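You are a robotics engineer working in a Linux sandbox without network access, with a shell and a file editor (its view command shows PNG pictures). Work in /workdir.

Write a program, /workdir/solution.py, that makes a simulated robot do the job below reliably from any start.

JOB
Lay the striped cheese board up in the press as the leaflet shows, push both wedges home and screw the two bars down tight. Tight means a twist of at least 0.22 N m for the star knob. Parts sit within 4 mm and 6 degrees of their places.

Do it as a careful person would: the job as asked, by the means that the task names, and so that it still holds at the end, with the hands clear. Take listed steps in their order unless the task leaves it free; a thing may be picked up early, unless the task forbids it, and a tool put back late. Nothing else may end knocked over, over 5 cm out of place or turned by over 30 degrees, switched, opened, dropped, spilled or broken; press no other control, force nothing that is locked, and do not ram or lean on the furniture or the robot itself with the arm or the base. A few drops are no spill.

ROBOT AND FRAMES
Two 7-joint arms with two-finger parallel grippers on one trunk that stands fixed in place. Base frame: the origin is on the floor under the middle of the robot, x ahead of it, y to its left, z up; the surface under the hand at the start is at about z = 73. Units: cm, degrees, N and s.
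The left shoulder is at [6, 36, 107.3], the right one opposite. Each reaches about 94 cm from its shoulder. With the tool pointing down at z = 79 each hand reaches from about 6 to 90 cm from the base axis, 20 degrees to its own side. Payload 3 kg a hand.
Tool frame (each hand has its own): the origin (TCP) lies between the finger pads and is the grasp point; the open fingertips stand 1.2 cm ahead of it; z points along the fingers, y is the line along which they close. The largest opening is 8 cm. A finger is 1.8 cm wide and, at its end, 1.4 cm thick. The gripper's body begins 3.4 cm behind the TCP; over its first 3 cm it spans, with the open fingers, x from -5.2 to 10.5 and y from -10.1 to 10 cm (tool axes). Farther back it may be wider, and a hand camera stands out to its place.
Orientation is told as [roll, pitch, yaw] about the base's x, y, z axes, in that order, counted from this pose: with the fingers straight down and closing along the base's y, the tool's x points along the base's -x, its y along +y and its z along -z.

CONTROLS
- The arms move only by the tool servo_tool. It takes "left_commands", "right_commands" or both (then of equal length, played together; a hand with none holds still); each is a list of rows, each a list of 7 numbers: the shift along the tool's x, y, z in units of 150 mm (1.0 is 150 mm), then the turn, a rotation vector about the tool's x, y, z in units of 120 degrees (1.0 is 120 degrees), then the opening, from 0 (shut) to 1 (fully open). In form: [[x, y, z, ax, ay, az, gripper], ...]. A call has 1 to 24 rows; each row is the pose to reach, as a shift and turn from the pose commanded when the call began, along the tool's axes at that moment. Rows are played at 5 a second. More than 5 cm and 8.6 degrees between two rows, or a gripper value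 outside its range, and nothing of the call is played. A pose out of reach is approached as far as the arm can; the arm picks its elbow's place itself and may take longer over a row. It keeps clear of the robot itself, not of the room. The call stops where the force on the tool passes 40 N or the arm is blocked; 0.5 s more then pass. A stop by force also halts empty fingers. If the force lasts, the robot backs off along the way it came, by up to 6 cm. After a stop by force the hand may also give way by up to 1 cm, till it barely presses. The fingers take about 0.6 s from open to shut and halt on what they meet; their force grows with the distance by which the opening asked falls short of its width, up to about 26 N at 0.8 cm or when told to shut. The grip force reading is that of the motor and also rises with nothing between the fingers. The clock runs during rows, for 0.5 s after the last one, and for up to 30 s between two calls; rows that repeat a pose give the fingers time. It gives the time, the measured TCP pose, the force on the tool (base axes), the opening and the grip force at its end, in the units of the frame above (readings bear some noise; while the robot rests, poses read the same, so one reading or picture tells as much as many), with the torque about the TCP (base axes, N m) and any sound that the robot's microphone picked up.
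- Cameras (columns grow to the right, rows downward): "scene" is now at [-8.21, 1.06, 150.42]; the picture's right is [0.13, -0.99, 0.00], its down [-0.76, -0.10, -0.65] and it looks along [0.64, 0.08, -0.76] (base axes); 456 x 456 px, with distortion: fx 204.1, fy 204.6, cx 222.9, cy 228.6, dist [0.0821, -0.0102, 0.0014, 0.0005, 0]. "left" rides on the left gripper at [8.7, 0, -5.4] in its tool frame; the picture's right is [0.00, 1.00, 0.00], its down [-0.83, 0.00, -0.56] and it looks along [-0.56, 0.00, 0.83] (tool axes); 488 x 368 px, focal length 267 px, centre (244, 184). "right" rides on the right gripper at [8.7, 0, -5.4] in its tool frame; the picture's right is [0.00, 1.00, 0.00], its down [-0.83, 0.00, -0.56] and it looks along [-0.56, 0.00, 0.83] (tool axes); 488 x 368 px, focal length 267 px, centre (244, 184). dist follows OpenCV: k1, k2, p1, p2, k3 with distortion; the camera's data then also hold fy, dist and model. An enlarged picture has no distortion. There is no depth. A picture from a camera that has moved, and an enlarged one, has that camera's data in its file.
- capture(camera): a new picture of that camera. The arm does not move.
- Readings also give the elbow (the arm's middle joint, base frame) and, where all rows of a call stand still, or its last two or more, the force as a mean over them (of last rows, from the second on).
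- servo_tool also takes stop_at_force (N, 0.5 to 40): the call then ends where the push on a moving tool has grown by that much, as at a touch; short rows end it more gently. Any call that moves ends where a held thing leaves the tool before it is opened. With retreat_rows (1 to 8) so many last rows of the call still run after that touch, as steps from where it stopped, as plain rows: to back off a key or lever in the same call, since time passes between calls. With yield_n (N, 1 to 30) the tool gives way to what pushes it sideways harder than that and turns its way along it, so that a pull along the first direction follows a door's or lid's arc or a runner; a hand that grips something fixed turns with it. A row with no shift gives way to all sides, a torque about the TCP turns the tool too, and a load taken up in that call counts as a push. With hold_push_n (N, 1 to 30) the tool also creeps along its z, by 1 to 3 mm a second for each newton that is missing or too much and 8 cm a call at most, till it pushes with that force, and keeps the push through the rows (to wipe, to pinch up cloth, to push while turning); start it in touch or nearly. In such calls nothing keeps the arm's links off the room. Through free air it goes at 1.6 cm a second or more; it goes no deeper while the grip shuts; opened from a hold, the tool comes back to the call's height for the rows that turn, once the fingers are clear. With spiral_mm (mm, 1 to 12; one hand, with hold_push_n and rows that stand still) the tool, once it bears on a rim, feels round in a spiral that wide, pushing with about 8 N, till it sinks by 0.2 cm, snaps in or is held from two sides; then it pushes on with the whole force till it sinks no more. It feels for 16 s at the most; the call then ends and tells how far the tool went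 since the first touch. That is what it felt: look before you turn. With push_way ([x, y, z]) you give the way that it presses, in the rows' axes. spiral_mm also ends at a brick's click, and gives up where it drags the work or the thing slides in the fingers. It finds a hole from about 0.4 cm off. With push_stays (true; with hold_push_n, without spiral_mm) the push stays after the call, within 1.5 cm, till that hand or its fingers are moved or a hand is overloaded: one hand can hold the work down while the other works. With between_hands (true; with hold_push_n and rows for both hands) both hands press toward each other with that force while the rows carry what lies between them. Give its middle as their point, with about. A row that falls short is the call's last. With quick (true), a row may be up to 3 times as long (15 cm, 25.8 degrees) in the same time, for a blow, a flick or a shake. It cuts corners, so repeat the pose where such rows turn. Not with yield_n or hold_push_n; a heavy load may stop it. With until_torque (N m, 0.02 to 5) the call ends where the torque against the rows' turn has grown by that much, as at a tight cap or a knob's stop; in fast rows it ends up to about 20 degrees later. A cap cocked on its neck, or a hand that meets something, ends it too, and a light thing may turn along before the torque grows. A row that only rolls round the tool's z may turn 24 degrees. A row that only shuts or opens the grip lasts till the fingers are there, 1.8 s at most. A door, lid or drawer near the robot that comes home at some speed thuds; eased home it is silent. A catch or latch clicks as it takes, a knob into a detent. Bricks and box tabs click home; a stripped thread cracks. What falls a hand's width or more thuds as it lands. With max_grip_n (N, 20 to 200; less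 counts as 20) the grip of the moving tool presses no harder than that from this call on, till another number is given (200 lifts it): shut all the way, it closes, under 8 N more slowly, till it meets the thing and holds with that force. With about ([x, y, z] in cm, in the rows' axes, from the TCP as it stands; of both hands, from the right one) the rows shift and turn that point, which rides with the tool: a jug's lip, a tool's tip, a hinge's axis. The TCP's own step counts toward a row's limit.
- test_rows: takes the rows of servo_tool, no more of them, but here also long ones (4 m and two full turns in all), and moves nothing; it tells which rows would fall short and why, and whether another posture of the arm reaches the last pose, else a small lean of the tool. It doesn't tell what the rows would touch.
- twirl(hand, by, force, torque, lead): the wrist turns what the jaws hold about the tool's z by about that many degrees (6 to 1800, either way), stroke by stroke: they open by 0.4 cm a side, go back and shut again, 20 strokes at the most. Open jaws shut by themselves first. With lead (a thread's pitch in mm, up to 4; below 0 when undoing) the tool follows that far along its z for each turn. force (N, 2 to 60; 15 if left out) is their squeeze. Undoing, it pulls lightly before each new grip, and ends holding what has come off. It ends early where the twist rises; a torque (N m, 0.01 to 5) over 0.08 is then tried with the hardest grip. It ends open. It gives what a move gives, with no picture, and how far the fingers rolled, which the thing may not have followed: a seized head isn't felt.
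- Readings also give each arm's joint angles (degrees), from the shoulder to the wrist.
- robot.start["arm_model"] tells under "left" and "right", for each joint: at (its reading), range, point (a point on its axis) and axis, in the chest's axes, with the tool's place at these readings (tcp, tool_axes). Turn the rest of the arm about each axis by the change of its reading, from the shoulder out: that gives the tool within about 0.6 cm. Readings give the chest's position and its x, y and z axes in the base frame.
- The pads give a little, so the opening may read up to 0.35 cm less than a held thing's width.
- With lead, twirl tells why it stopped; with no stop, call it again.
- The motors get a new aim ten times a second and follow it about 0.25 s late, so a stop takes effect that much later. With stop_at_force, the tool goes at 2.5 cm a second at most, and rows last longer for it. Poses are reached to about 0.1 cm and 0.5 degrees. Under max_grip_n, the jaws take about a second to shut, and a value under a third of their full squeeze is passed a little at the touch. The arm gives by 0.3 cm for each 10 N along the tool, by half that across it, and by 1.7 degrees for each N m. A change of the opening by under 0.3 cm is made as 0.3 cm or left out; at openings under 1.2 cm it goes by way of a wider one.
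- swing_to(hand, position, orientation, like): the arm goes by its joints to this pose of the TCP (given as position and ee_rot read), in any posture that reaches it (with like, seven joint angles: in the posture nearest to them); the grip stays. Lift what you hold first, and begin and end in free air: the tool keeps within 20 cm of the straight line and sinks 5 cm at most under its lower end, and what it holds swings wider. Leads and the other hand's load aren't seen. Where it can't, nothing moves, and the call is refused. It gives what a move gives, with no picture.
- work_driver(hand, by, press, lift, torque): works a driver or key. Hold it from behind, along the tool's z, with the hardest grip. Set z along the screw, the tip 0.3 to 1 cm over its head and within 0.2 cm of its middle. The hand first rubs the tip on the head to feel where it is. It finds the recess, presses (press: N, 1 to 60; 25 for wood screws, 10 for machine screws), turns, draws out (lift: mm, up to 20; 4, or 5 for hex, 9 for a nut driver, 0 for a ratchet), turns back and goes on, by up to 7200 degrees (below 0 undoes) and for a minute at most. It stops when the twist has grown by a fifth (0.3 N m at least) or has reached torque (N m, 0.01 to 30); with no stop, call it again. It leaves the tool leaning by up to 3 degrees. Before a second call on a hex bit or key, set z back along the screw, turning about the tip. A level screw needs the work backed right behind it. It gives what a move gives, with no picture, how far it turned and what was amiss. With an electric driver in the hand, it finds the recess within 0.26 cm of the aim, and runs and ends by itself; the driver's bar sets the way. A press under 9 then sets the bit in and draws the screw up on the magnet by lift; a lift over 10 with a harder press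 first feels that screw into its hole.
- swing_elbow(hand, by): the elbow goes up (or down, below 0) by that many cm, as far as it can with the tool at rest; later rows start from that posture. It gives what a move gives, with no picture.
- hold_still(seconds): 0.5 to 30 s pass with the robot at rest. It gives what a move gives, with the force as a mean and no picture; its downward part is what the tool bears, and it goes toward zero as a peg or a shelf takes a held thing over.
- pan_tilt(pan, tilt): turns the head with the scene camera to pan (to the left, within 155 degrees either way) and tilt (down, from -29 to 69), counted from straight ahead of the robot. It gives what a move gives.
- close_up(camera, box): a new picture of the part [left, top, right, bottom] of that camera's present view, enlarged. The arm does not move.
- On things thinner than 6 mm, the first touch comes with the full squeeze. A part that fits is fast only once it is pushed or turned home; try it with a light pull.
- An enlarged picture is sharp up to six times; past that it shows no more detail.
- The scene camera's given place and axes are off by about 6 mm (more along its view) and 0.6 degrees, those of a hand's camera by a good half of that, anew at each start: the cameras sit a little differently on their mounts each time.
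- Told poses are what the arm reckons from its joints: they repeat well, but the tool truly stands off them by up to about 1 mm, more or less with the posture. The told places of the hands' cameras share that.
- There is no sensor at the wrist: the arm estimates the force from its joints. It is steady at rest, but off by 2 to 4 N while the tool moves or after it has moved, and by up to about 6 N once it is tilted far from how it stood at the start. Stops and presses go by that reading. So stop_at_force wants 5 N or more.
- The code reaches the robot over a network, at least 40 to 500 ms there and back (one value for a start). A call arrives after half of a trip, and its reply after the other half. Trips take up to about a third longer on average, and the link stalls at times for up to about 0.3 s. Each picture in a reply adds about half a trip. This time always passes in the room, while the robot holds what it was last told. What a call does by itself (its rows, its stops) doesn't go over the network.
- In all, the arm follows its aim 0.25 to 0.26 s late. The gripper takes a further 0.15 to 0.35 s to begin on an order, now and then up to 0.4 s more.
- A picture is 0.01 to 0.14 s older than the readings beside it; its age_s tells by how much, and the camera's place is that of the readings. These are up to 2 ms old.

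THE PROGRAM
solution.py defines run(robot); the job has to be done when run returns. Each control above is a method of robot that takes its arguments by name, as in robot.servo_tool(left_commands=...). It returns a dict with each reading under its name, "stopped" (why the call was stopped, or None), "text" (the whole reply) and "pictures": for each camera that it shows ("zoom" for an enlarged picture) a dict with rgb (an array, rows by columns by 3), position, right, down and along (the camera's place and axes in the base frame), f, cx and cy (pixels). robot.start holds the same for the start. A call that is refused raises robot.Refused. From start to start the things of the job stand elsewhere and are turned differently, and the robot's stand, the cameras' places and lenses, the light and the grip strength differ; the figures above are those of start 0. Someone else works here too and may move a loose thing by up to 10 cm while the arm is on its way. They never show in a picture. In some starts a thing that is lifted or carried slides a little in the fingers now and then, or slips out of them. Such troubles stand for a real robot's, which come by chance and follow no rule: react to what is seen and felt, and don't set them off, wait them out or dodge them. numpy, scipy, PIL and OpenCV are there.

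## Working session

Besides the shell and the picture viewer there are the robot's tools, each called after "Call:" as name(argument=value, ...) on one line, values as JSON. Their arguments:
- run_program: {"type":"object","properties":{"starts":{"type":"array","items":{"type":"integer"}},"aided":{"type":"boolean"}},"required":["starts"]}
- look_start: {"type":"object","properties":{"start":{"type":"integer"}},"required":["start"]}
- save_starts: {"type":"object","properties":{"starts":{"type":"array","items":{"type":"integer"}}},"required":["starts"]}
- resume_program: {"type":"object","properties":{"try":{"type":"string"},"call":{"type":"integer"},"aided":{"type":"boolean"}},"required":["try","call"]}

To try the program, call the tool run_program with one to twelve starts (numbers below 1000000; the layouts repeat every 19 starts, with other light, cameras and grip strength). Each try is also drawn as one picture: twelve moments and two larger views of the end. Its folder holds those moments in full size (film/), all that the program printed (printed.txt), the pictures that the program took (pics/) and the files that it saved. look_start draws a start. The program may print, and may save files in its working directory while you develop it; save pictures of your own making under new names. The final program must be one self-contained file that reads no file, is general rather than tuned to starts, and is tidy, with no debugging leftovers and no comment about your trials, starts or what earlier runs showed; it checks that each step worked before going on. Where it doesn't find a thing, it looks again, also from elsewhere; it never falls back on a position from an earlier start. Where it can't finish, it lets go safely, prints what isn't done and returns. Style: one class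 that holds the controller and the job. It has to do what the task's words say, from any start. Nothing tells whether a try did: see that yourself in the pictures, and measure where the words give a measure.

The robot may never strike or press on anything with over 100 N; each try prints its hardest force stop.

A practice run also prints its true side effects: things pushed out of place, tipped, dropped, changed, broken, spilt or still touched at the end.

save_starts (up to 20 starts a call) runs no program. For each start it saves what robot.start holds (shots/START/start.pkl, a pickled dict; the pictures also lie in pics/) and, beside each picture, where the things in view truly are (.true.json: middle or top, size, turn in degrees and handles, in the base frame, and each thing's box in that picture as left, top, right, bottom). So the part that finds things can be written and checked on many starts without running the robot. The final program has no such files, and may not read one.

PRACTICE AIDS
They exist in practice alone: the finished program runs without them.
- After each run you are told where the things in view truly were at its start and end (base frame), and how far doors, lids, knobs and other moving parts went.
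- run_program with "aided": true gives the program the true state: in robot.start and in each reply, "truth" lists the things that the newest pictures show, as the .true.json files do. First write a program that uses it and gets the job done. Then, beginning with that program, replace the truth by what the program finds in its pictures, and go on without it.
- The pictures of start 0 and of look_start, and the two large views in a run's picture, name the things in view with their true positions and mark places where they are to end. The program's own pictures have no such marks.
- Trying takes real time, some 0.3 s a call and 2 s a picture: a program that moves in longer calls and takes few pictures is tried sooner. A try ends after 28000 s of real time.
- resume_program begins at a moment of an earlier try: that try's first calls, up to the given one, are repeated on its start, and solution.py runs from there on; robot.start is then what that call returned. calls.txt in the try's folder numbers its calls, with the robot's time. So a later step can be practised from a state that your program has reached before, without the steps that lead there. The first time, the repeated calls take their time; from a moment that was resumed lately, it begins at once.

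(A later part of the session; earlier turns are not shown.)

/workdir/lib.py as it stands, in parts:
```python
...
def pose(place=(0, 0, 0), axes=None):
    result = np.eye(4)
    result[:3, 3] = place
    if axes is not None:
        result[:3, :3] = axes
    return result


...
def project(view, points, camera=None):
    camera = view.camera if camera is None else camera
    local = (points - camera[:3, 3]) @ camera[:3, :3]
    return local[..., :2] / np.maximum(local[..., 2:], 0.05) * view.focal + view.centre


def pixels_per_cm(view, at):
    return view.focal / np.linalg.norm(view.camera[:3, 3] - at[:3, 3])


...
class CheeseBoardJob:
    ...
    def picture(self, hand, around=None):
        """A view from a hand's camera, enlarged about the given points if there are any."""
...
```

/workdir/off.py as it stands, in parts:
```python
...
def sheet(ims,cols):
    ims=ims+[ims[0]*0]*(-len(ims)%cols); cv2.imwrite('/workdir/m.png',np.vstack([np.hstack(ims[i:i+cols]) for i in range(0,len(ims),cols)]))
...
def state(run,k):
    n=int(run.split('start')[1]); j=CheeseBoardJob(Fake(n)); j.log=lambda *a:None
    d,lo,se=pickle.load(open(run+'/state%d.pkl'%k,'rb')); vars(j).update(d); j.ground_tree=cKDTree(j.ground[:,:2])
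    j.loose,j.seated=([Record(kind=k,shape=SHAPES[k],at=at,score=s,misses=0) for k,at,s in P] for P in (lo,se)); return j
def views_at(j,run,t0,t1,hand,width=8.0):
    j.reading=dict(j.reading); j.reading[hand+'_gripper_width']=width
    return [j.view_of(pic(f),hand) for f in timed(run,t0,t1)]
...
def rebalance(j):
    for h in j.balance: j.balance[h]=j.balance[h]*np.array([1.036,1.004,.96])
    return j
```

```bash
cd /workdir/src && cat 65_pick.py 67_regrip.py
```

```text
    # ---------------------------------------------------------------- picking up

    def nearest_hand(self, at):
        return min(SIDE, key=lambda hand: np.linalg.norm(self.shoulder[hand] - at[:3, 3]))

    def look_twice(self, hand, points, aside):
        """Two close views of some points, from either side of the best place."""
        size = np.linalg.norm(np.ptp(points, axis=0))
        eye = points.mean(0) + (-0.45 * size, 0, 17 + 0.12 * size)
        return [self.look_from(hand, self.hand_pose(
            eye + way * np.array(aside) - FINGERS_DOWN @ CAMERA_MOUNT[:3, 3], 0), points)
            for way in (SIDE[hand], -SIDE[hand])]

    def refound(self, views, part, slide=1.5):
        """The part as the views show it near the pose that it was thought to have."""
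        blockers = self.blockers(views, carry(part.at, part.shape.skin), self.known(part))
        guesses = [turned(part.at, UP * k * 20 / part.shape.half[0]) for k in range(-3, 3)]
        near = self.hunt(views, part.shape, guesses, (slide, 1.5, 0.5), 0.25, 2, blockers,
                         spin(UP * bearing(part.at[:3, 0])))
        finds = [self.judged(views, part.kind, at, blockers) for at in [part.at] + near]
        return self.turned_right(views, self.polished(views, finds, blockers, 3, 0.35), blockers)

    def inspect(self, part):
        """Measures a loose part from close by; gives its score."""
        around = carry(part.at, corners(-part.shape.half - 1.5, part.shape.half + 1.5))
        across = unit(np.cross(UP, part.at[:3, 0])) if part.shape.ends else np.array([0, 1.2, 0])
        views = self.look_twice(self.nearest_hand(part.at), around, 6 * across)
        found = self.refound(views, part)
        if found.score < CLEAR_SCORE:
            rival = (self.refound(views, part, 11) if part.shape.ends else
                     self.small_near(views, part.kind, found.at[:3, 3], self.known(part)))
            found = rival if rival.score > found.score + 0.02 else found
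        self.log("inspected", part.kind, found.at[:3, 3], found.at[:3, 0], found.at[:3, 2], found.score, self.truth_error(found))  # DEV
        part.at, part.score = levelled(found.at, 16 / part.shape.half[0]), found.score
        return found.score

    @staticmethod
    def grasp_in(shape, stance, offset, depth, pitch=0, askew=(0, 0, 0), cost=0.0):
        """A tool's pose on a part, and the grip, or the part's pose in the tool's frame, it gives.

        The tool may come askew, since the closing jaws turn the part square with themselves.
        """
        points = carry(inverse(stance), shape.points)
        low, high = points.min(0), points.max(0)
        tool = (stance @ pose((-offset, (low[1] + high[1]) / 2, high[2] - depth / 2))
                @ spin((0, pitch, 0)) @ pose(UP * (FINGERTIP - depth / 2), FINGERS_DOWN))
        return Record(grip=inverse(tool), tool=turned(tool, stance[:3, :3] @ askew),
                      width=high[1] - low[1], depth=depth, cost=cost, trusted=True)

    def grasps(self, part, depth):
        """The ways to take a part from above, in its own frame, the plainest first."""
        shape, found = part.shape, []
        if shape.ends:
            skews, offsets, pitches, cants = (0,), (0, -1.5, 1.5, -3.5, 3, 5.5), (0, 12), (0,)
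        else:
            skews, offsets, pitches = (0, -15, 15, -30, 30), (0,), (0, 12, 24, 35, 44, 52)
            cants = (0, -16, 16, -27, 27)
        for stance in shape.stances:
            _, sideways, upward, _ = (part.at @ stance)[2]
            if upward < 0.68:
                continue
            roll = np.degrees(np.arctan2(sideways, upward))
            rolls = cants if abs(roll) < 10 else (0, 0.35 * roll, 0.7 * roll)
            for skew, offset, deep, cant, pitch in itertools.product(
                    skews, offsets, {depth, min(depth, 1.15), min(depth, 0.75)}, rolls,
                    {way * pitch for pitch in pitches for way in (-1, 1)}):
                cost = (0.5 * abs(offset) + 4 * (depth - deep) + 0.15 * abs(skew)
                        + abs(pitch) * (0.3 if shape.ends else 0.05) + (cant / 12) ** 2
                        + abs(cant - roll) * (0.05 if shape.ends else 0.3)
                        + part.misses * self.chance.uniform(0, 4))
                found.append((stance, shape.offset + offset, deep, pitch, (cant - roll, 0, skew), cost))
        return (self.grasp_in(shape, *way) for way in sorted(found, key=lambda way: way[-1]))

    @staticmethod
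    def span(shape, grip):
        """How wide the jaws have to be for a part that lies so between them."""
        return 2 * np.abs(carry(grip, shape.points)[:, 1]).max()

    def plan_grasp(self, part, step):
        """The best free grasp: one that serves at the seat, else one that can set the part right."""
        obstacles = self.obstacles(part.at[:3, 3], 34, part)
        hands = [self.nearest_hand(part.at), OTHER[self.nearest_hand(part.at)]]
        best = None
        for grasp, hand in ((g, hand) for g in self.grasps(part, step.depth) for hand in hands):
            tool = part.at @ grasp.tool
            if best and best.cost < grasp.cost:
                break
            if not self.comfortable(hand, tool):
                continue
            span = grasp.width if part.shape.ends else self.span(part.shape, inverse(grasp.tool))
            for gap, care, toll in ((1.0 if part.shape.ends else 1.4, 1.0, 0), (0.5, 0.4, 3)):
                opening = min(span + gap, WIDEST)
                if self.headroom(tool, opening, obstacles, care) > 0:
                    cost = (grasp.cost + toll + (hand != hands[0]) + self.detour(hand, grasp, step)
                            + 2 * max(self.stretch(hand, tool) + 1.5 - WRIST_REACH, 0)
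                            + self.winding(hand, tool) / 400)
                    if not best or cost < best.cost:
                        best = Record(**dict(vars(grasp), cost=cost), hand=hand, part=part,
                                      opening=opening)
                    break
        return best

    def detour(self, hand, grasp, step):
        """The cost of what has to follow a grasp before the part can go to its seat."""
        if self.placing(hand, grasp, step) is not None:
            return 0
        shape, body = SHAPES[step.kind], hand_shape(0).body
        lowest = max(carry(twin @ inverse(grasp.grip), body)[:, 2].min() for twin in shape.twins)
        return 10 + 3 * np.clip(0.5 - shape.half[2] - lowest, 0, 2)

    @staticmethod
    def backed_off(tool, distance):
        """A pose moved up between the two faces that the fingers hold."""
        return pose(distance * unit(UP - tool[2, 1] * tool[:3, 1])) @ tool

    def close_on(self, grasp):
        """Takes a last look, feels down round the part and grips it."""
        hand, part = grasp.hand, grasp.part
        self.opening[hand] = grasp.opening
        self.travel(hand, self.backed_off(part.at @ grasp.tool, 4.3))
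        views = [self.picture(hand)]
        blockers = self.blockers(views, carry(part.at, part.shape.skin), self.known(part))
        at = self.fit(views, part.shape, part.at, 0.3, RESTING, blockers)
        score = self.judged(views, part.kind, at, blockers).score
        self.log("last look", hand, (at - part.at)[:3, 3], score, "cost", grasp.cost, "rot", self.reading[hand + "_ee_rot"], "grip", grasp.grip[:3, 3])  # DEV
        part.misses += 1
        if score < LEAST_SCORE / part.misses:
            raise InterruptedError(f"the {part.kind} is not where it was")
        part.at = at
        self.settle(hand, self.backed_off(at @ grasp.tool, 2.5))
        self.touch(hand, at @ grasp.tool, 7, 0.45)
        short = (self.tool(hand) - at @ grasp.tool)[:3, 3]
        if short[2] > max(grasp.depth - 0.7, 0.2):
            self.move(hand, self.backed_off(self.tool(hand), 3), 1.0)
            raise InterruptedError(f"the fingers find no room round the {part.kind}")
        self.jaws(hand, 0, max_grip_n=200)
        self.log("closed", self.width(hand), grasp.width, short)  # DEV
        if not 1 < self.width(hand) < grasp.opening - 0.2:
            self.let_go(hand, grasp.opening - self.width(hand))
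            raise InterruptedError(f"the fingers missed the {part.kind}")
        other = grasp.grip @ spin((90, 0, 0)) if part.shape.ends else inverse(grasp.tool)
        misfits = [abs(self.span(part.shape, grip) - PAD_GIVE - self.width(hand))
                   for grip in (grasp.grip, other)]
        if misfits[1] < misfits[0] - (0.02 if part.shape.ends else 0.15):
            grasp.grip, grasp.trusted = other, bool(part.shape.ends)
        grasp.grip = pose(-short @ self.tool(hand)[:3, :3] * (1, 0, 1)) @ grasp.grip
        self.held, grasp.width, part.misses = grasp, self.width(hand), 0
        self.forget(part)

    def regard_load(self):
        """Measures how the held part lies in the fingers now; gives the view that shows it."""
        held, shape = self.held, self.held.part.shape
        view = self.picture(held.hand)
        if self.width(held.hand) < 0.8:
            raise InterruptedError(f"the {held.part.kind} slipped out")
        views = [Record(**dict(vars(view), camera=inverse(self.tool(held.hand)) @ view.camera))]
        guesses = [spin((0, pitch * 11 / shape.half.max(), 0)) @ held.grip
                   for pitch in np.arange(-8, 8.1) * (2 if shape.ends else 0.8)]
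        fits = [self.fit(views, shape, at, 0.3, IN_FINGERS)
                for at in [held.grip] + self.hunt(views, shape, guesses, (2, 0, 1), 0.15, 3)]
        slides = [np.abs(carry(at, shape.points) - carry(held.grip, shape.points)).max()
                  for at in fits]
        scores = [self.support(views, shape, at) - 0.12 * np.sqrt(slide)
                  for at, slide in zip(fits, slides)]
        self.log("load", self.width(held.hand), np.array(scores), (fits[np.argmax(scores)] - held.grip)[:3, 3], turn_of(fits[np.argmax(scores)] @ inverse(held.grip)), self.truth_error(Record(kind=held.part.kind, at=self.tool(held.hand) @ fits[np.argmax(scores)])))  # DEV
        if max(scores) > 0.25:
            held.grip = fits[np.argmax(scores)]
        return view

    def take_up(self, step):
        """Picks up the handiest part for a step, or makes room round one if none is free."""
        parts = [part for part in self.loose if part.kind == step.kind]
        seat = self.press @ step.seat

        def effort(part):
            grasp = self.plan_grasp(part, step)
            return ((grasp.cost if grasp else 40) + 20 * max(SURE_SCORE - part.score, 0)
                    + 0.03 * np.linalg.norm((part.at - seat)[:3, 3]))

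        fresh = [part for part in parts if part is self.stray]
        part = self.stray = fresh[0] if fresh else min(parts, key=effort)
        if self.inspect(part) < 0.3:
            self.forget(part)
            self.lost = part
        elif self.on_track(part, step):
            self.forget(part)
            self.finish(self.nearest_hand(seat), part, step)
        else:
            grasp = self.plan_grasp(part, step)
            if grasp is None or part.misses > 2:
                self.drag(part)
                return
            self.close_on(grasp)
            self.move(grasp.hand, self.backed_off(self.tool(grasp.hand), 3.5), 1.2)
            self.regard_load()

    # ---------------------------------------------------------------- parts that lie badly

    def drag(self, part):
        """Draws a hemmed-in part into the open with the shut fingers on its top."""
        skin = carry(part.at, part.shape.skin)
        foot, top = skin[:, 2].min(), skin[:, 2].max()
        obstacles = self.obstacles(part.at[:3, 3], 34, part)
        fixed = np.vstack([self.ground, self.clutter, carry(self.press, PRESS.skin)]
                          + [carry(other.at, other.shape.skin) for other in self.seated])
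        trees = [(cKDTree(points[points[:, 2] > foot + 0.7, :2]), weight)
                 for points, weight in ((fixed, 1.0), (obstacles.points, 0.3))]
        way = max(circle(1, 16), key=lambda way: sum(
            weight * np.minimum(tree.query(skin[:, :2] + way * k)[0], 3).mean()
            for tree, weight in trees for k in (1, 2, 3, 4.5)))
        way, hand = np.r_[way, 0], self.nearest_hand(part.at)
        spot = np.r_[part.at[:2, 3], top + FINGERTIP] + 0.3 * way
        inward = unit(np.cross(UP, self.shoulder[hand] - spot))
        tools = [self.hand_pose(spot, yaw, inward * lean)
                 for lean in (0, 20, 35) for yaw in range(0, 360, 10)]

        def room(tool):
            return min(0.5, *(self.headroom(pose(way * k) @ tool, 0, obstacles, 0.6) + 0.25 * k
                              for k in (0, 4.5))) if self.comfortable(hand, tool) else -np.inf

        tool = max(tools, key=room)
        self.log("drag", part.kind, way, room(tool), self.heading(hand, tool)[:2])  # DEV
        if room(tool) < -0.6:
            raise RuntimeError(f"a {part.kind} lies where no hand can get at it")
        self.opening[hand] = 0
        self.travel(hand, raised(tool, 3))
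        self.touch(hand, raised(tool, -1.5), 5, 0.2)
        start = self.tool(hand)
        self.play(hand, [pose(way * k) @ start for k in np.r_[0, 0:4.6:0.35, 4.2:2.2:-0.35]],
                  hold_push_n=7, push_way=(-start[2, :3]).tolist())
        self.move(hand, raised(self.tool(hand), 3), 1.0)
        part.at, part.misses = pose(way * 2) @ part.at, 0

    def hand_over(self):
        """Passes a beam on its side, or a small part on its head, the right way up."""
        giver, part, shape = self.held.hand, self.held.part, self.held.part.shape
        taker, offset = OTHER[giver], -self.held.grip[0, 3]
        lean = np.array([SIDE[giver] * (45 if shape.ends else 85), 0, 0])
        meeting = self.hand_pose((50 + offset, 0, BENCH + 24), 180 * bool(shape.ends), -lean)
        self.travel(giver, meeting)
        self.regard_load()
        at = self.tool(giver) @ self.held.grip
        free = carry(self.held.grip, shape.points)[:, 2].max() - FINGERTIP - 0.2
        offset, depth = ((max(shape.offset, 9.5 - offset), shape.depth) if shape.ends
                         else (0, np.clip(free, 0.8, shape.depth)))
        wanted = inverse(self.hand_pose((0, 0, 0), 0, lean)) @ at
        grasp = min((self.grasp_in(shape, stance, offset, depth) for stance in shape.stances),
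                    key=lambda grasp: np.linalg.norm(turn_of(wanted @ grasp.tool)))
        self.opening[taker] = grasp.width + 1.2
        self.go_over(taker, at @ grasp.tool @ pose((0, 0, -14)))
        self.settle(taker, at @ grasp.tool @ pose((0, 0, -3)))
        if not self.touch(taker, at @ grasp.tool, 9, 0.45):
            self.jaws(taker, 0, max_grip_n=200)
        self.log("handover", self.width(taker), grasp.width, self.reading[taker + "_ee_rot"], self.force(taker), self.force(giver))  # DEV
        if abs(self.width(taker) - grasp.width) < 0.5:
            self.held = Record(**vars(grasp), hand=taker, part=part)
        empty = OTHER[self.held.hand]
        self.jaws(empty, max(self.width(empty), grasp.width) + 1.2)
        self.move(empty, self.tool(empty) @ pose((0, 0, -14)), 2.0)
        self.park(empty)
        self.regard_load()

    def free_spots(self, shape, axes, near):
        """Poses in which a part, so turned, would lie on bare level ground; the nearest first."""
        spots = self.level_grid((34, -46), (80, 47), 2.0, 0).reshape(-1, 3)
        outline = thinned(shape.skin @ axes.T * (1, 1, 0), 2.0)
        outline = thinned((outline[:, None] + corners((-1.5, -1.5, 0), (1.5, 1.5, 0)))
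                          .reshape(-1, 3), 2.0)
        points = (spots[:, None] + outline).reshape(-1, 3)
        heights, seen = (values.reshape(len(spots), -1) for values in self.ground_at(points))
        gaps = cKDTree(self.obstacles(near, 200).points[:, :2]).query(points[:, :2])[0]
        gaps = gaps.reshape(len(spots), -1).min(1)
        spots[:, 2] = np.median(heights, 1) - (shape.points @ axes.T)[:, 2].min()
        costs = (np.linalg.norm(spots - near, axis=1) + 60 * np.ptp(heights, axis=1)
                 + 60 * (1 - seen.mean(1)) - 8 * np.minimum(gaps, 3))
        low, high = np.percentile(self.ground[:, :2], (1, 99), axis=0)
        inside = ((points[:, :2] > low) & (points[:, :2] < high - 3)).reshape(len(spots), -1).all(1)
        fit = inside & (gaps > 1.1) & (np.ptp(heights, axis=1) < 0.8) & (seen.mean(1) > 0.6)
        return [pose(spot, axes) for spot in spots[fit][np.argsort(costs[fit])]]

    def resting_poses(self, step):
        """Places to put the held part: upright if the hand allows it, else as it lay."""
        held, seat = self.held, self.press @ step.seat
        shape, hands = held.part.shape, (held.hand, self.nearest_hand(seat))
        near = np.mean([self.shoulder[hand] for hand in hands], 0) * (1, 0.7, 0) + (52, 0, BENCH)
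        twin = min(shape.twins, key=lambda twin: round((held.grip @ twin)[2, 2], 2))
        tools = [turned(seat, UP * yaw) @ inverse(held.grip @ twin)
                 for yaw in sorted(range(-180, 180, 30), key=abs)]
        leans = [swing(tool[:3, 2], -UP) for tool in tools]
        ways = [turned(tool, unit(lean) * ease) @ held.grip for ease in (0, 11)
                for tool, lean in zip(tools, leans) if np.linalg.norm(lean) - ease < 56]
        ways += [turned(tool, UP * yaw) @ held.grip
                 for tool in (held.part.at @ held.tool, pose(axes=FINGERS_DOWN))
                 for yaw in self.chance.permutation(12) * 30]
        for way in ways:
            spots = [at for at in self.free_spots(shape, way[:3, :3], near)
                     if max(np.linalg.norm((self.shoulder[h] - at[:3, 3])[:2]) for h in hands) < 75
                     and self.comfortable(held.hand, at @ inverse(held.grip))]
            yield from spots[:25]

    def put_aside(self, step):
        """Sets the held part down in the open, to be taken anew."""
        held = self.held
        for at in self.resting_poses(step):
            tool = at @ inverse(held.grip)
            if self.headroom(tool, held.width + 1, self.obstacles(at[:3, 3], 34)) > 0:
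                break
        else:
            raise RuntimeError(f"there is no room to put a {held.part.kind} down")
        self.log("put aside", at[:3, 3], at[:3, 2], self.heading(held.hand, tool)[:2])  # DEV
        self.travel(held.hand, raised(tool, 5))
        self.touch(held.hand, raised(tool, 0.6), 8, 0.5)
        self.touch(held.hand, raised(self.tool(held.hand), -1.4), 5, 0.2)
        if self.width(held.hand) < 0.8:
            raise InterruptedError(f"the {held.part.kind} slipped out")
        if self.tool(held.hand)[2, 3] > tool[2, 3] + 1.3:
            self.clutter = np.vstack([self.clutter, carry(at, held.part.shape.skin)])
            raise InterruptedError("something lies where the bench was bare")
        held.part.at = self.tool(held.hand) @ held.grip
        self.loose.append(held.part)
        self.let_go(held.hand)

    def change_grip(self, step):
        shape, grip = self.held.part.shape, self.held.grip
        upright = max(-(grip @ twin)[2, 2] for twin in shape.twins)
        if upright < (0.5 if shape.ends else -0.8):
            self.hand_over()
        else:
            self.put_aside(step)
```

```bash
cd /workdir/src && cat 70_job.py 89_dev.py 90_run.py; cat ../off.py; cat ../t37.py; cat ../x.py
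```

```text
    # ---------------------------------------------------------------- putting in place

    def placing(self, hand, grasp, step):
        """The tool's pose that lands a part so gripped for its step, or None if there is none."""
        if (not grasp.trusted or step.kind == "knob" and abs(grasp.grip[0, 3]) > 0.3
                or step.kind == "wedge" and abs(grasp.grip[1, 1]) < 0.95):
            return None
        tools = [self.press @ step.landing @ twin @ inverse(grasp.grip)
                 for twin in SHAPES[step.kind].twins]
        tools = [tool for tool in tools if angle_between(tool[:3, 2], -UP) < step.lean]
        for tool in sorted(tools, key=lambda tool: self.winding(hand, tool)):
            if self.comfortable(hand, tool) and self.headroom(
                    tool, grasp.width + 0.4, self.obstacles(tool[:3, 3], 22), 0.4) > -0.35:
                return tool
        return None

    def place_press(self, at):
        for part in self.seated:
            part.at = at @ inverse(self.press) @ part.at
        self.press = at

    def look_at_press(self, hand, also=()):
        """Finds the press anew, since it stands loose; gives the two views."""
        views = self.look_twice(hand, carry(self.press, corners((-12, -13, 0), (12, 13, 3))),
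                                (0, 7, 0))
        for span, yaws in ((1.2, (-1.5, 0, 1.5)), (11, range(-30, 31, 3))):
            blockers = self.solids(self.seated + list(also))[5:] if span < 2 else ()
            guesses = [turned(self.press, UP * yaw) for yaw in yaws]
            at = self.hunt(views, PRESS, guesses, (span, span, 0), 0.2 + span / 40, 1, blockers)[0]
            at = self.fit(views, PRESS, at, 0.3, SLIDING, blockers)
            self.log("press", hand, at[:3, 3], turn_of(at)[2], self.support(views, PRESS, at, blockers))  # DEV
            if self.support(views, PRESS, at, blockers) > LEAST_SCORE:
                self.place_press(at)
                break
        return views

    def aim(self, step):
        """Holds the part over its landing and measures both; gives the tool's pose there."""
        held = self.held
        self.travel(held.hand, raised(self.placing(held.hand, held, step), step.clear + 1.5))
        views = [self.regard_load()]
        load = Record(shape=held.part.shape, at=self.tool(held.hand) @ held.grip)
        blockers = self.solids(self.seated + [load])[5:]
        at = self.fit(views, PRESS, self.press, 0.25, RESTING, blockers)
        self.log("aim", held.hand, (at - self.press)[:3, 3], turn_of(at)[2], self.support(views, PRESS, at, blockers))  # DEV
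        if self.support(views, PRESS, at, blockers) > 0.3:
            self.place_press(at)
        else:
            self.look_at_press(OTHER[held.hand])
        return self.placing(held.hand, held, step)

    def set_down(self, step):
        """Feels the held part down onto its landing, each further time a little beside it."""
        held, hand, tool = self.held, self.held.hand, self.aim(step)
        if tool is None:
            return
        nudge = np.array(step.nudges[step.tries % len(step.nudges)])
        step.tries += 1
        tool = turned(pose(self.press[:3, :2] @ nudge[:2]) @ tool, UP * nudge[2])
        if np.linalg.norm((tool - self.tool(hand))[:2, 3]) > 2.5:
            self.travel(hand, raised(tool, step.clear + 1.5))
        self.settle(hand, raised(tool, step.clear + 1))
        self.touch(hand, raised(tool, -0.4), 5, 0.25)
        short = self.tool(hand)[2, 3] - tool[2, 3]
        self.log("down", short, (self.tool(hand) - tool)[:2, 3], self.force(hand), self.reading["stopped"] and self.reading["stopped"][25:70])  # DEV
        before = held.grip
        if held.part.shape.ends or self.width(hand) < 0.8:
            self.regard_load()
        if short > 0.5 or abs(turn_of(held.grip @ inverse(before))[1]) > 2:
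            self.move(hand, raised(tool, step.clear + 1.5), 1.0)
            held.trusted = step.tries % 4 > 0
            return
        held.part.at = self.tool(hand) @ held.grip
        if step.kind != "knob":
            self.let_go(hand, 0.55)
        self.finish(hand, held.part, step)

    def on_track(self, part, step):
        """Whether a part lies rightly turned between its landing and its seat."""
        at = inverse(self.press) @ part.at
        track = np.array([[step.seat[:3, 3], step.landing[:3, 3] + 0.01]])
        errors = [inverse(step.seat) @ at @ twin for twin in part.shape.twins]
        angles = [angle_between(error[:3, 2], UP) if step.kind == "knob"
                  else np.linalg.norm(turn_of(error)) for error in errors]
        return off_lines(at[None, :3, 3], track).min() < 0.35 and min(angles) < 10

    def pose_at_press(self, hand, place):
        """A hand, this one if it can, and its pose at a place in the press, closing along x."""
        for hand, yaw in itertools.product((hand, OTHER[hand]), (-90, 90)):
            tool = self.press @ self.hand_pose(place, yaw * SIDE[hand])
            if self.comfortable(hand, tool):
                return hand, tool
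        raise RuntimeError("the press is out of reach")

    def push_strip(self, hand, step):
        """Slides a strip against the others with the flanks of both fingers."""
        flank = SHAPES[step.kind].half[1] + 0.9
        begin, end = max(step.landing[1, 3] - flank - 0.5, -9.65), step.seat[1, 3] - flank
        hand, tool = self.pose_at_press(hand, (0, begin, FINGERTIP + 0.5))
        way = self.press[:3, 1]
        self.opening[hand] = 5.2
        self.travel(hand, raised(tool, 4))
        self.settle(hand, raised(tool, 2.2))
        self.touch(hand, tool, 7, 0.45)
        tool = self.tool(hand)
        self.touch(hand, pose(way * (end - begin + 0.12)) @ tool, 6, 0.25)
        self.log("pushed", hand, carry(inverse(self.press), self.tool(hand)[:3, 3]) - (0, end, 1.72), self.force(hand), bool(self.reading["stopped"]))  # DEV
        eased = pose(-0.25 * way) @ self.tool(hand)
        self.play(hand, [eased] + self.line(hand, eased, raised(eased, 4), 1.5))

    def press_wedge(self, hand, step):
        """Pushes a wedge down with the shut fingers till it sinks no more."""
        hand, tool = self.pose_at_press(hand, step.seat[:3, 3] + UP * (WEDGE.half[2] + FINGERTIP))
        self.opening[hand] = 0
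        self.travel(hand, raised(tool, 3.5))
        self.touch(hand, tool, 5, 0.25)
        for force in (20, 30, 30, 30):
            height = self.tool(hand)[2, 3]
            self.play(hand, [self.tool(hand)] * 10, hold_push_n=force)
            self.log("wedge", force, (self.tool(hand) - tool)[:3, 3], self.force(hand))  # DEV
            if force == 30 and height - self.tool(hand)[2, 3] < 0.08:
                break
        self.move(hand, raised(tool, 5), 1.0)

    def screw_down(self, hand, step):
        """Turns a knob on its stud till it is tight; gives by how much, None if it stays loose."""
        if not self.held:
            hand, tool = self.pose_at_press(hand, step.seat[:3, 3] + 0.8 * UP)
            self.opening[hand] = 5.4
            self.travel(hand, raised(tool, 3.5))
            self.settle(hand, raised(tool, 3))
            self.touch(hand, tool, 7, 0.45)
        self.held, rolled = None, 0
        for _ in range(3):
            self.reading = self.robot.twirl(hand=hand, by=1080, force=15, torque=TWIST, lead=LEAD)
            rolled += self.reading["fingers rolled"]
            self.log("twirl", self.reading["fingers rolled"], carry(inverse(self.press @ step.seat), self.tool(hand)[:3, 3]), self.reading[hand + "_joint angles"][2], self.reading["stopped"])  # DEV
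            if self.reading["stopped"]:
                break
        tight = "torque" in (self.reading["stopped"] or "")
        self.jaws(hand, 5.4)
        self.move(hand, raised(self.tool(hand), 4), 1.0)
        return rolled if tight else None

    def go_round_knobs(self, steps):
        """Tries the knobs in turn till none gives any more, since each loads its neighbour."""
        for _ in range(3):
            gives = []
            for step in steps:
                hand = self.nearest_hand(self.press @ step.seat)
                self.straighten(hand)
                self.look_at_press(hand)
                gives.append(self.screw_down(hand, step))
            if None not in gives and max(gives) < 60:
                return
        raise RuntimeError("a knob does not stay tight")

    def finish(self, hand, part, step):
        """Takes a landed part the rest of its way, then looks whether it sits in its seat."""
        self.lost, firm = part, True
        part.at = self.press @ step.landing
        self.loose.append(part)
        try:
            if step.kind == "knob":
                firm = self.screw_down(hand, step) is not None
            elif step.kind == "wedge":
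                self.press_wedge(hand, step)
            elif step.kind != "bar":
                self.push_strip(hand, step)
            part.at = self.press @ step.seat
            hand = min(SIDE, key=lambda hand: np.linalg.norm((self.tool(hand) - part.at)[:3, 3]))
            views = self.look_at_press(hand, [part])
        finally:
            self.loose.pop()
        part.at = self.press @ step.seat
        found = self.refound(views, part)
        self.log("confirm", step.kind, (found.at - part.at)[:3, 3], turn_of(inverse(part.at) @ found.at), found.score, self.truth_error(part))  # DEV
        if found.score < 0.3:
            return
        self.lost = None
        if firm and self.on_track(found, step) and close(found.at, part.at, 0.35, 360):
            self.seated.append(part)
            step.done = True
        else:
            self.loose.append(found)
            self.stray = found

    # ---------------------------------------------------------------- the job

    @staticmethod
    def plan():
        """The leaflet's steps: where in the press each part is set down, and where it ends."""
        def step(kind, seat, beside, clear, lean, nudges, depth=None):
            return Record(kind=kind, seat=seat, landing=pose(beside) @ seat, clear=clear, lean=lean,
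                          nudges=[(0, 0, 0)] * 2 + nudges, depth=depth or SHAPES[kind].depth,
                          tries=0, done=False)

        along = [(x, 0, 0) for x in (0.12, -0.12, 0.24, -0.24)]
        around = [(x, y, 0) for x, y in circle(0.1, 4)]
        edges = FENCE - np.cumsum([2 * SHAPES[kind].half[1] for kind in PATTERN])
        seats = [pose(SHAPES[kind].half * (0, 1, 1) + (0, edge, 0))
                 for kind, edge in zip(PATTERN, edges)]
        steps = [step(kind, seat, (0, -1.9, 0), 2.4, 14, along)
                 for kind, seat in zip(PATTERN[:-1], seats)]
        steps += [step(PATTERN[-1], seats[-1], (0, -0.25, 0.75), 1.9, 4, along, 0.75)]
        steps += [step("wedge", pose((x, -9.8, 2.3), turn(UP * -90)), UP * 1.5, 1.2, 26, along)
                  for x in (3.3, -3.3)]
        steps += [step("bar", pose((x, 0, 3.4), turn(UP * 90)), UP * 0, 3.5, 14,
                       [(0, 0, 0.4), (0, 0, -0.4)] + around) for x, _ in STUDS[::2]]
        steps += [step("knob", pose((*STUDS[k], 5.75)), UP * 0.62, 0.7, 5, around)
                  for k in range(4)]
        return steps

    def advance(self, step):
        """Does the next thing that brings a step nearer to its end."""
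        self.log("joints", *[np.round(self.reading[h + "_joint angles"][:3]) for h in SIDE])  # DEV
        if self.held:
            if self.placing(self.held.hand, self.held, step) is None:
                self.change_grip(step)
            else:
                self.set_down(step)
        elif self.lost or not any(part.kind == step.kind for part in self.loose):
            self.search_again(step.kind, (self.lost.at if self.lost else self.press)[:3, 3])
            finds = [part for part in self.loose if part.kind == step.kind]
            if not finds:
                raise RuntimeError(f"no {step.kind} is to be found")
            self.lost, self.stray = None, finds[-1]
        else:
            self.take_up(step)

    def carry_out(self, step):
        self.log("STEP", step.kind, step.seat[:3, 3])  # DEV
        troubled = False
        for _ in range(30):
            try:
                for hand in SIDE if troubled or not self.held else ():
                    self.straighten(hand)
                troubled = False
                self.advance(step)
            except (InterruptedError, self.robot.Refused) as trouble:
                print(f"Trying again: {trouble}")
                self.log("TROUBLE", trouble)  # DEV
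                troubled = True
            if self.held and self.width(self.held.hand) < 0.8:
                self.lost, self.lost.at = self.held.part, self.tool(self.held.hand)
                self.held = None
            if step.done:
                self.checkpoint()  # DEV
                return
            if self.reading["t"] > TIME_CAP: break  # DEV
        raise RuntimeError(f"a {step.kind} will not go to its place")

    def clear_hands(self):
        """Lowers what is held till it rests, lets go and parks both hands."""
        if self.held:
            hand = self.held.hand
            self.touch(hand, raised(self.tool(hand), BENCH - self.tool(hand)[2, 3]), 6, 0.5)
            self.let_go(hand)
        for hand in SIDE if self.clutter is not None else ():
            with contextlib.suppress(InterruptedError):
                self.park(hand)

    def run(self):
        steps = self.plan()
        try:
            if not self.restore(steps):  # DEV
                self.get_to_know_bench()
            self.checkpoint()  # DEV
            for step in steps:
                if step.done or len(self.seated) >= STOP_AFTER: continue  # DEV
                self.carry_out(step)
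            if len(self.seated) == 19:  # DEV
                self.go_round_knobs(steps[-4:])
        except (RuntimeError, InterruptedError, self.robot.Refused) as trouble:
            left = Counter(step.kind for step in steps if not step.done)
            print(f"Stopped: {trouble}. Not in place: {dict(left)}")
        self.clear_hands()

    def log(self, *what):  # DEV
        print("%.0f" % self.reading["t"], *[np.round(w, 2) if isinstance(w, (float, np.floating, np.ndarray)) else w for w in what], file=open("log.txt", "a"))  # DEV

    def truth_error(self, part):  # DEV
        things = [t for t in getattr(self.robot, "last_truth", None) or () if part.kind in t["name"].split()]  # DEV
        if not things: return ""  # DEV
        t = min(things, key=lambda t: np.linalg.norm(part.at[:3, 3] - t["centre"]))  # DEV
        return "ERR %s yaw %s tilt %s" % (np.round(part.at[:3, 3] - t["centre"], 2), t["yaw"], t["tilt"])  # DEV

    def checkpoint(self):  # DEV
        import pickle  # DEV
        slim = lambda parts: [(p.kind, p.at, p.score) for p in parts]  # DEV
        state = {k: getattr(self, k) for k in ("mount_error", "balance", "press", "ground", "far_edge", "clutter")}  # DEV
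        pickle.dump((state, slim(self.loose), slim(self.seated)), open("state%d.pkl" % len(self.seated), "wb"))  # DEV
        self.log("CHECKPOINT", len(self.seated), "call", self.robot.calls)  # DEV

    def restore(self, steps):  # DEV
        if not STATE: return False  # DEV
        import pickle, base64, zlib  # DEV
        state, loose, seated = pickle.loads(zlib.decompress(base64.b64decode(STATE)))  # DEV
        vars(self).update(state); self.ground = np.float64(self.ground); self.clutter = np.float64(self.clutter); self.ground_tree = cKDTree(self.ground[:, :2])  # DEV
        self.loose, self.seated = ([Record(kind=k, shape=SHAPES[k], at=at, score=s, misses=0) for k, at, s in parts] for parts in (loose, seated))  # DEV
        for step in steps[:len(seated)]: step.done = True  # DEV
        return True  # DEV


class Spy:  # DEV
    def __init__(self, robot): self.robot, self.calls, self.last_truth, self.start, self.Refused = robot, 0, None, robot.start, robot.Refused  # DEV
    def __getattr__(self, name):  # DEV
        def call(**options):  # DEV
            reply = getattr(self.robot, name)(**options); self.calls += 1  # DEV
            if name in ("capture", "close_up"): self.last_truth = reply.get("truth")  # DEV
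            odd = {k: str(v)[:110] for k, v in reply.items() if k not in self.start and not any(w in k for w in ("truth", "rolled", "strokes", "mean", "allow", "taken"))}  # DEV
            if odd or "limit" in str(reply.get("stopped")): print("   call", self.calls, odd, reply.get("stopped"), file=open("log.txt", "a"))  # DEV
            return reply  # DEV
        return call  # DEV
STATE, STOP_AFTER, TIME_CAP = None, 99, 3300  # DEV
def run(robot):
    np.set_printoptions(precision=2, suppress=True, linewidth=200); robot = Spy(robot)  # DEV
    CheeseBoardJob(robot).run()
import glob,pickle,json,sys,time,os
os.environ['OPENBLAS_NUM_THREADS']='1'
_s=''.join(open(f).read() for f in sorted(glob.glob('/workdir/src/[0-8]*.py'))); open('/workdir/lib.py','w').write(_s)
exec(compile(_s,'/workdir/lib.py','exec'))
np.set_printoptions(precision=2,suppress=True,linewidth=200)
class Fake:
    def __init__(s,n): s.start=pickle.load(open(f'/workdir/shots/{n%19}/start.pkl','rb'))
    def capture(s,camera): return s.start
def unslim(j,h,d):
    T=d['told']; v=j.view_of(dict(rgb=d['rgb'],position=T[:3,3],right=T[:3,0],down=T[:3,1],along=T[:3,2],f=d['focal'],cx=d['centre'][0]+.5,cy=d['centre'][1]+.5),h); return v
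def load(run):
    n=int(run.split('start')[1]); d=pickle.load(open(run+'/survey.pkl','rb')); j=CheeseBoardJob(Fake(n)); j.log=lambda *a:None
    j.press,j.balance,j.mount_error=d['press'],d['balance'],d['mount']
    return j,[unslim(j,h,v) for h,v in d['V']],truth(n)
def truth(n):
    seen={}
    for c in ['scene','left','right']:
        for t in json.load(open(f'/workdir/shots/{n%19}/pics/000_{c}.true.json'))['things']:
            w=t['name'].split(); t['kind']=w[0] if 'strip' in w else w[-1]; seen[tuple(t['centre'])]=t
    return list(seen.values())
def draw(j,v,parts,sc=1):
    im=cv2.resize(np.ascontiguousarray(v.picture['rgb'][...,::-1]),None,fx=sc,fy=sc,interpolation=cv2.INTER_CUBIC)
    for p in parts:
        e=j.visible_edges(v,p.shape,p.at)
        for u in project(v,carry(p.at,e[:,0])): cv2.circle(im,tuple((((u+.5)*sc-.5)*8).astype(int)),7,(255,255,0),-1,cv2.LINE_AA,3)
    return im
def sheet(ims,cols):
    ims=ims+[ims[0]*0]*(-len(ims)%cols); cv2.imwrite('/workdir/m.png',np.vstack([np.hstack(ims[i:i+cols]) for i in range(0,len(ims),cols)]))
def tint(j,V,p):
    j.colour_fit(j.best_views(V,carry(p.at,p.shape.points),5),p.kind,p.at); return j.last_tint
def compare(j,V,F,T,kinds):
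    T=[t for t in T if t['kind'] in kinds]; used=set(); good=[]
    for p in F:
        c=[(np.linalg.norm(p.at[:3,3]-t['centre']),i) for i,t in enumerate(T) if t['kind']==p.kind]; e,i=min(c)
        if e<.4: used.add(i); good.append(p)
        else: print('  EXTRA',p.kind,p.at[:3,3],p.at[:3,0],'%.2f e=%.2f'%(p.score,e))
        if e<.4 and p.shape is not WIDE and abs(angle_between(p.at[:3,2]*(np.sign(p.at[2,2]) if p.kind in BEAMS else 1),UP)-T[i]['tilt'])>6: print('  TILT',p.kind,p.at[:3,3],p.at[:3,2],T[i]['tilt'])
    for i,t in enumerate(T):
        if i not in used: print('  MISSED',t['kind'],t['centre'],t['tilt'])
    print('  ',' '.join('%s %.2f %s'%(k,min(p.score for p in good if p.kind==k),np.mean([tint(j,V,p) for p in good if p.kind==k],0)) for k in kinds if any(p.kind==k for p in good)))
def topview(P,k=3,sc=2):
    Q=P[(P[:,0]>20.5)&(P[:,0]<110)&(abs(P[:,1])<74)]; Q=Q[np.argsort(Q[:,2])]
    H=np.zeros((90*k,150*k),np.uint8); H[((110-Q[:,0])*k).astype(int),((75-Q[:,1])*k).astype(int)]=np.clip(np.sqrt(np.maximum(Q[:,2]-72.5,.1)/25)*255,1,255)
    im=cv2.applyColorMap(H,cv2.COLORMAP_TURBO); im[H==0]=0; return cv2.resize(im,None,fx=sc,fy=sc,interpolation=0)
def load2(run):
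    j,V,T=load(run); E,S,H=pickle.load(open(run+'/relief.pkl','rb'))
    for v,h in zip(V,H): v.heights=h
    return j,V,T,E,S
def pic(f):
    d=json.load(open(f[:-3]+'json')); d['rgb']=cv2.imread(f)[...,::-1]; return d
def rawviews(run):
    n=int(run.split('start')[1]); j=CheeseBoardJob(Fake(n)); j.log=lambda *a:print(*[np.round(w,2) if isinstance(w,(float,np.floating,np.ndarray)) else w for w in a])
    fs=sorted(glob.glob(run+'/pics/*.png')); fs=fs[[i for i,f in enumerate(fs) if 'zoom' in f][0]+1:]; k=21 if int(run.split('/')[1][:3])>=14 else 9
    return j,{h:[j.view_of(pic(f),h) for f in fs if h in f][:8+k] for h in SIDE}
def load3(run):
    n=int(run.split('start')[1]); j=CheeseBoardJob(Fake(n)); j.log=print
    if os.path.exists(run+'/state0.pkl'):
        d,loose,_=pickle.load(open(run+'/state0.pkl','rb')); d['loose']=loose
    else: d=pickle.load(open(run+'/stock.pkl','rb'))
    vars(j).update(d); j.ground_tree=cKDTree(j.ground[:,:2])
    j.loose=[Record(kind=k,shape=SHAPES[k],at=levelled(at,16/SHAPES[k].half[0]),score=s,misses=0) for k,at,s in d['loose']]
    return j
def why(j,p,step,n=5):
    ob=j.obstacles(p.at[:3,3],34,p); R=[]
    for g in j.grasps(p,step.depth):
        for h in SIDE:
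            tool=p.at@g.tool
            if j.comfortable(h,tool):
                o=j.span(p.shape,inverse(g.tool))+.5; rs=[room_below(moved_planes(tool,pl),ob.points,.4*(ob.berths+.5*(k>=4))) for k,(_,pl) in enumerate(hand_shape(round(o,1)).solids)]
                k=np.argmin(rs); pl=moved_planes(tool,hand_shape(round(o,1)).solids[k][1])
                R.append((j.headroom(tool,o,ob,.4),h,g,k,pl,np.array(rs)))
    print(len(R),'comfortable')
    for r,h,g,k,pl,rs in sorted(R,key=lambda r:-r[0])[:n]:
        i=np.argmin([room_below(pl,ob.points[i:i+1],.4*(ob.berths[i:i+1]+.5*(k>=4))) for i in range(len(ob.points))])
        print('  %.1f'%r,h,'%.0f'%j.heading(h,p.at@g.tool)[0],j.heading(h,p.at@g.tool)[1].round(),k,ob.points[i],rs.round(1))
def picfiles(run):
    return sorted((f for f in glob.glob(run+'/pics/*.png') if not os.path.basename(f).startswith('000')),key=lambda f:int(os.path.basename(f).split('_')[0]))
def timed(run,t0,t1):
    ts=[float(l.split()[1]) for l in open(run+'/calls.txt') if l.split()[-1] in('capture','close_up')]; fs=picfiles(run); assert len(ts)==len(fs),(len(ts),len(fs))
    return [f for t,f in zip(ts,fs) if t0<=t<=t1]
def state(run,k):
    n=int(run.split('start')[1]); j=CheeseBoardJob(Fake(n)); j.log=lambda *a:None
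    d,lo,se=pickle.load(open(run+'/state%d.pkl'%k,'rb')); vars(j).update(d); j.ground_tree=cKDTree(j.ground[:,:2])
    j.loose,j.seated=([Record(kind=k,shape=SHAPES[k],at=at,score=s,misses=0) for k,at,s in P] for P in (lo,se)); return j
def views_at(j,run,t0,t1,hand,width=8.0):
    j.reading=dict(j.reading); j.reading[hand+'_gripper_width']=width
    return [j.view_of(pic(f),hand) for f in timed(run,t0,t1)]
def parts_of(j,V,p,bl=()):
    s=j.support(V,p.shape,p.at,bl); e=[round(j.support(V,x,p.at,bl),2) for x in p.shape.ends]; c=j.colour_fit(V,p.kind,p.at,bl)
    print(p.kind,p.at[:3,3],p.at[:3,2],'score %.2f sup %.2f'%(p.score,s),e,'col %.2f'%c,j.last_tint,'plain %.2f'%j.plainness(V,p.shape,p.at))
def part(kind,at): return Record(kind=kind,shape=SHAPES[kind],at=at,score=.5,misses=0)
def rebalance(j):
    for h in j.balance: j.balance[h]=j.balance[h]*np.array([1.036,1.004,.96])
    return j
from off import *
run='runs/021_start9'; j=rebalance(state(run,18)); V=views_at(j,run,2020,2027,'left')[-2:]
def tri(pairs):
    A=np.zeros((3,3));b=np.zeros(3)
    for v,px in pairs:
        d=rays(v,np.array(px,float)*v.lab.shape[1]/440); M=np.eye(3)-np.outer(d,d); A+=M; b+=M@v.camera[:3,3]
    return np.linalg.solve(A,b)
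c=tri([(V[0],(205,1168-996)),(V[1],(641-440,1166-996))]); print(c, j.ground_at(c[None]))
R=[]
for roll in (56,73,90,107):
  ways=[pose(c,turn(UP*y)@turn((roll,0,0))@turn(UP*l)) for y in range(0,360,20) for l in range(0,60,15)]
  for at in j.hunt(V,KNOB,ways,(2,2,.8),.4,5):
    a=j.judged(V,'knob',at); p=j.polished(V,[a],(),1); R.append(p); print(roll,at[:3,3],at[:3,2],'%.2f'%a.score,end=' -> '); parts_of(j,V,p)
p=max(R,key=lambda p:p.score); ims=[]
for v in V:
    u=(project(v,p.at[:3,3])*3).astype(int); ims.append(draw(j,v,[p],3)[u[1]-200:u[1]+200,u[0]-200:u[0]+200])
sheet(ims,2)
def run(robot):
    np.set_printoptions(precision=2,suppress=True,linewidth=200)
    j=CheeseBoardJob(robot); print(robot.start['text'][:1500])
    T=j.tool('left'); print(robot.test_rows(left_commands=[[0,0,.25,0,0,0,0]])['text'])
```

```bash
cd /workdir && cat > t38.py <<'E'
from off import *
run='runs/021_start9'; j=rebalance(state(run,18)); V=views_at(j,run,1990,2060,'left')
print(len(V)); c=np.array([94.3,37.5,76.3])
ims=[]
for v in V[:8]:
    u=project(v,c); s=pixels_per_cm(v,pose(c)); print(v.camera[:3,3],u,s)
    im=cv2.getRectSubPix(np.ascontiguousarray(v.picture['rgb'][...,::-1]),(int(8*s),int(8*s)),tuple(u))
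    im=np.uint8(255*(im/255.)**.55)
    ims.append(cv2.resize(im,(330,330),interpolation=cv2.INTER_CUBIC))
sheet(ims,4)
E
python3 t38.py; ./lg.sh runs/021_start9 t=1960 14 2>/dev/null | head -30; cat lg.sh
```

```text
5
[49.7  -0.43 99.6 ] [460.56 403.06] 6.190732898886149
[75.71 42.4  94.06] [274.02 203.  ] 22.617102834135487
[75.74 30.01 94.04] [263.18 202.03] 22.13446613399418
[75.52 43.88 93.94] [226.97 190.42] 22.301185892220143
[75.86 31.65 94.01] [222.54 189.  ] 22.56870479372306
#!/bin/bash
# lg.sh run_glob checkpoint lines [width]   or  lg.sh run t=T lines
if [[ $2 == t=* ]]; then C="\$1+0>=${2#t=}{p=1} p"; else C="/CHECKPOINT $2 /{p=1} p"; fi
grep -v "^   call" runs/$1/log.txt | awk "$C" | head -$3 | sed 's/  */ /g; s/\[ /[/g; s/ \]/]/g; s/np.float64//; s/array//; s/and): the force on the tool changed by as muc/F/; s/ERR \[[^]]*[0-9][0-9]\.[^]]*\].*//' | cut -c1-${4:-160}
```

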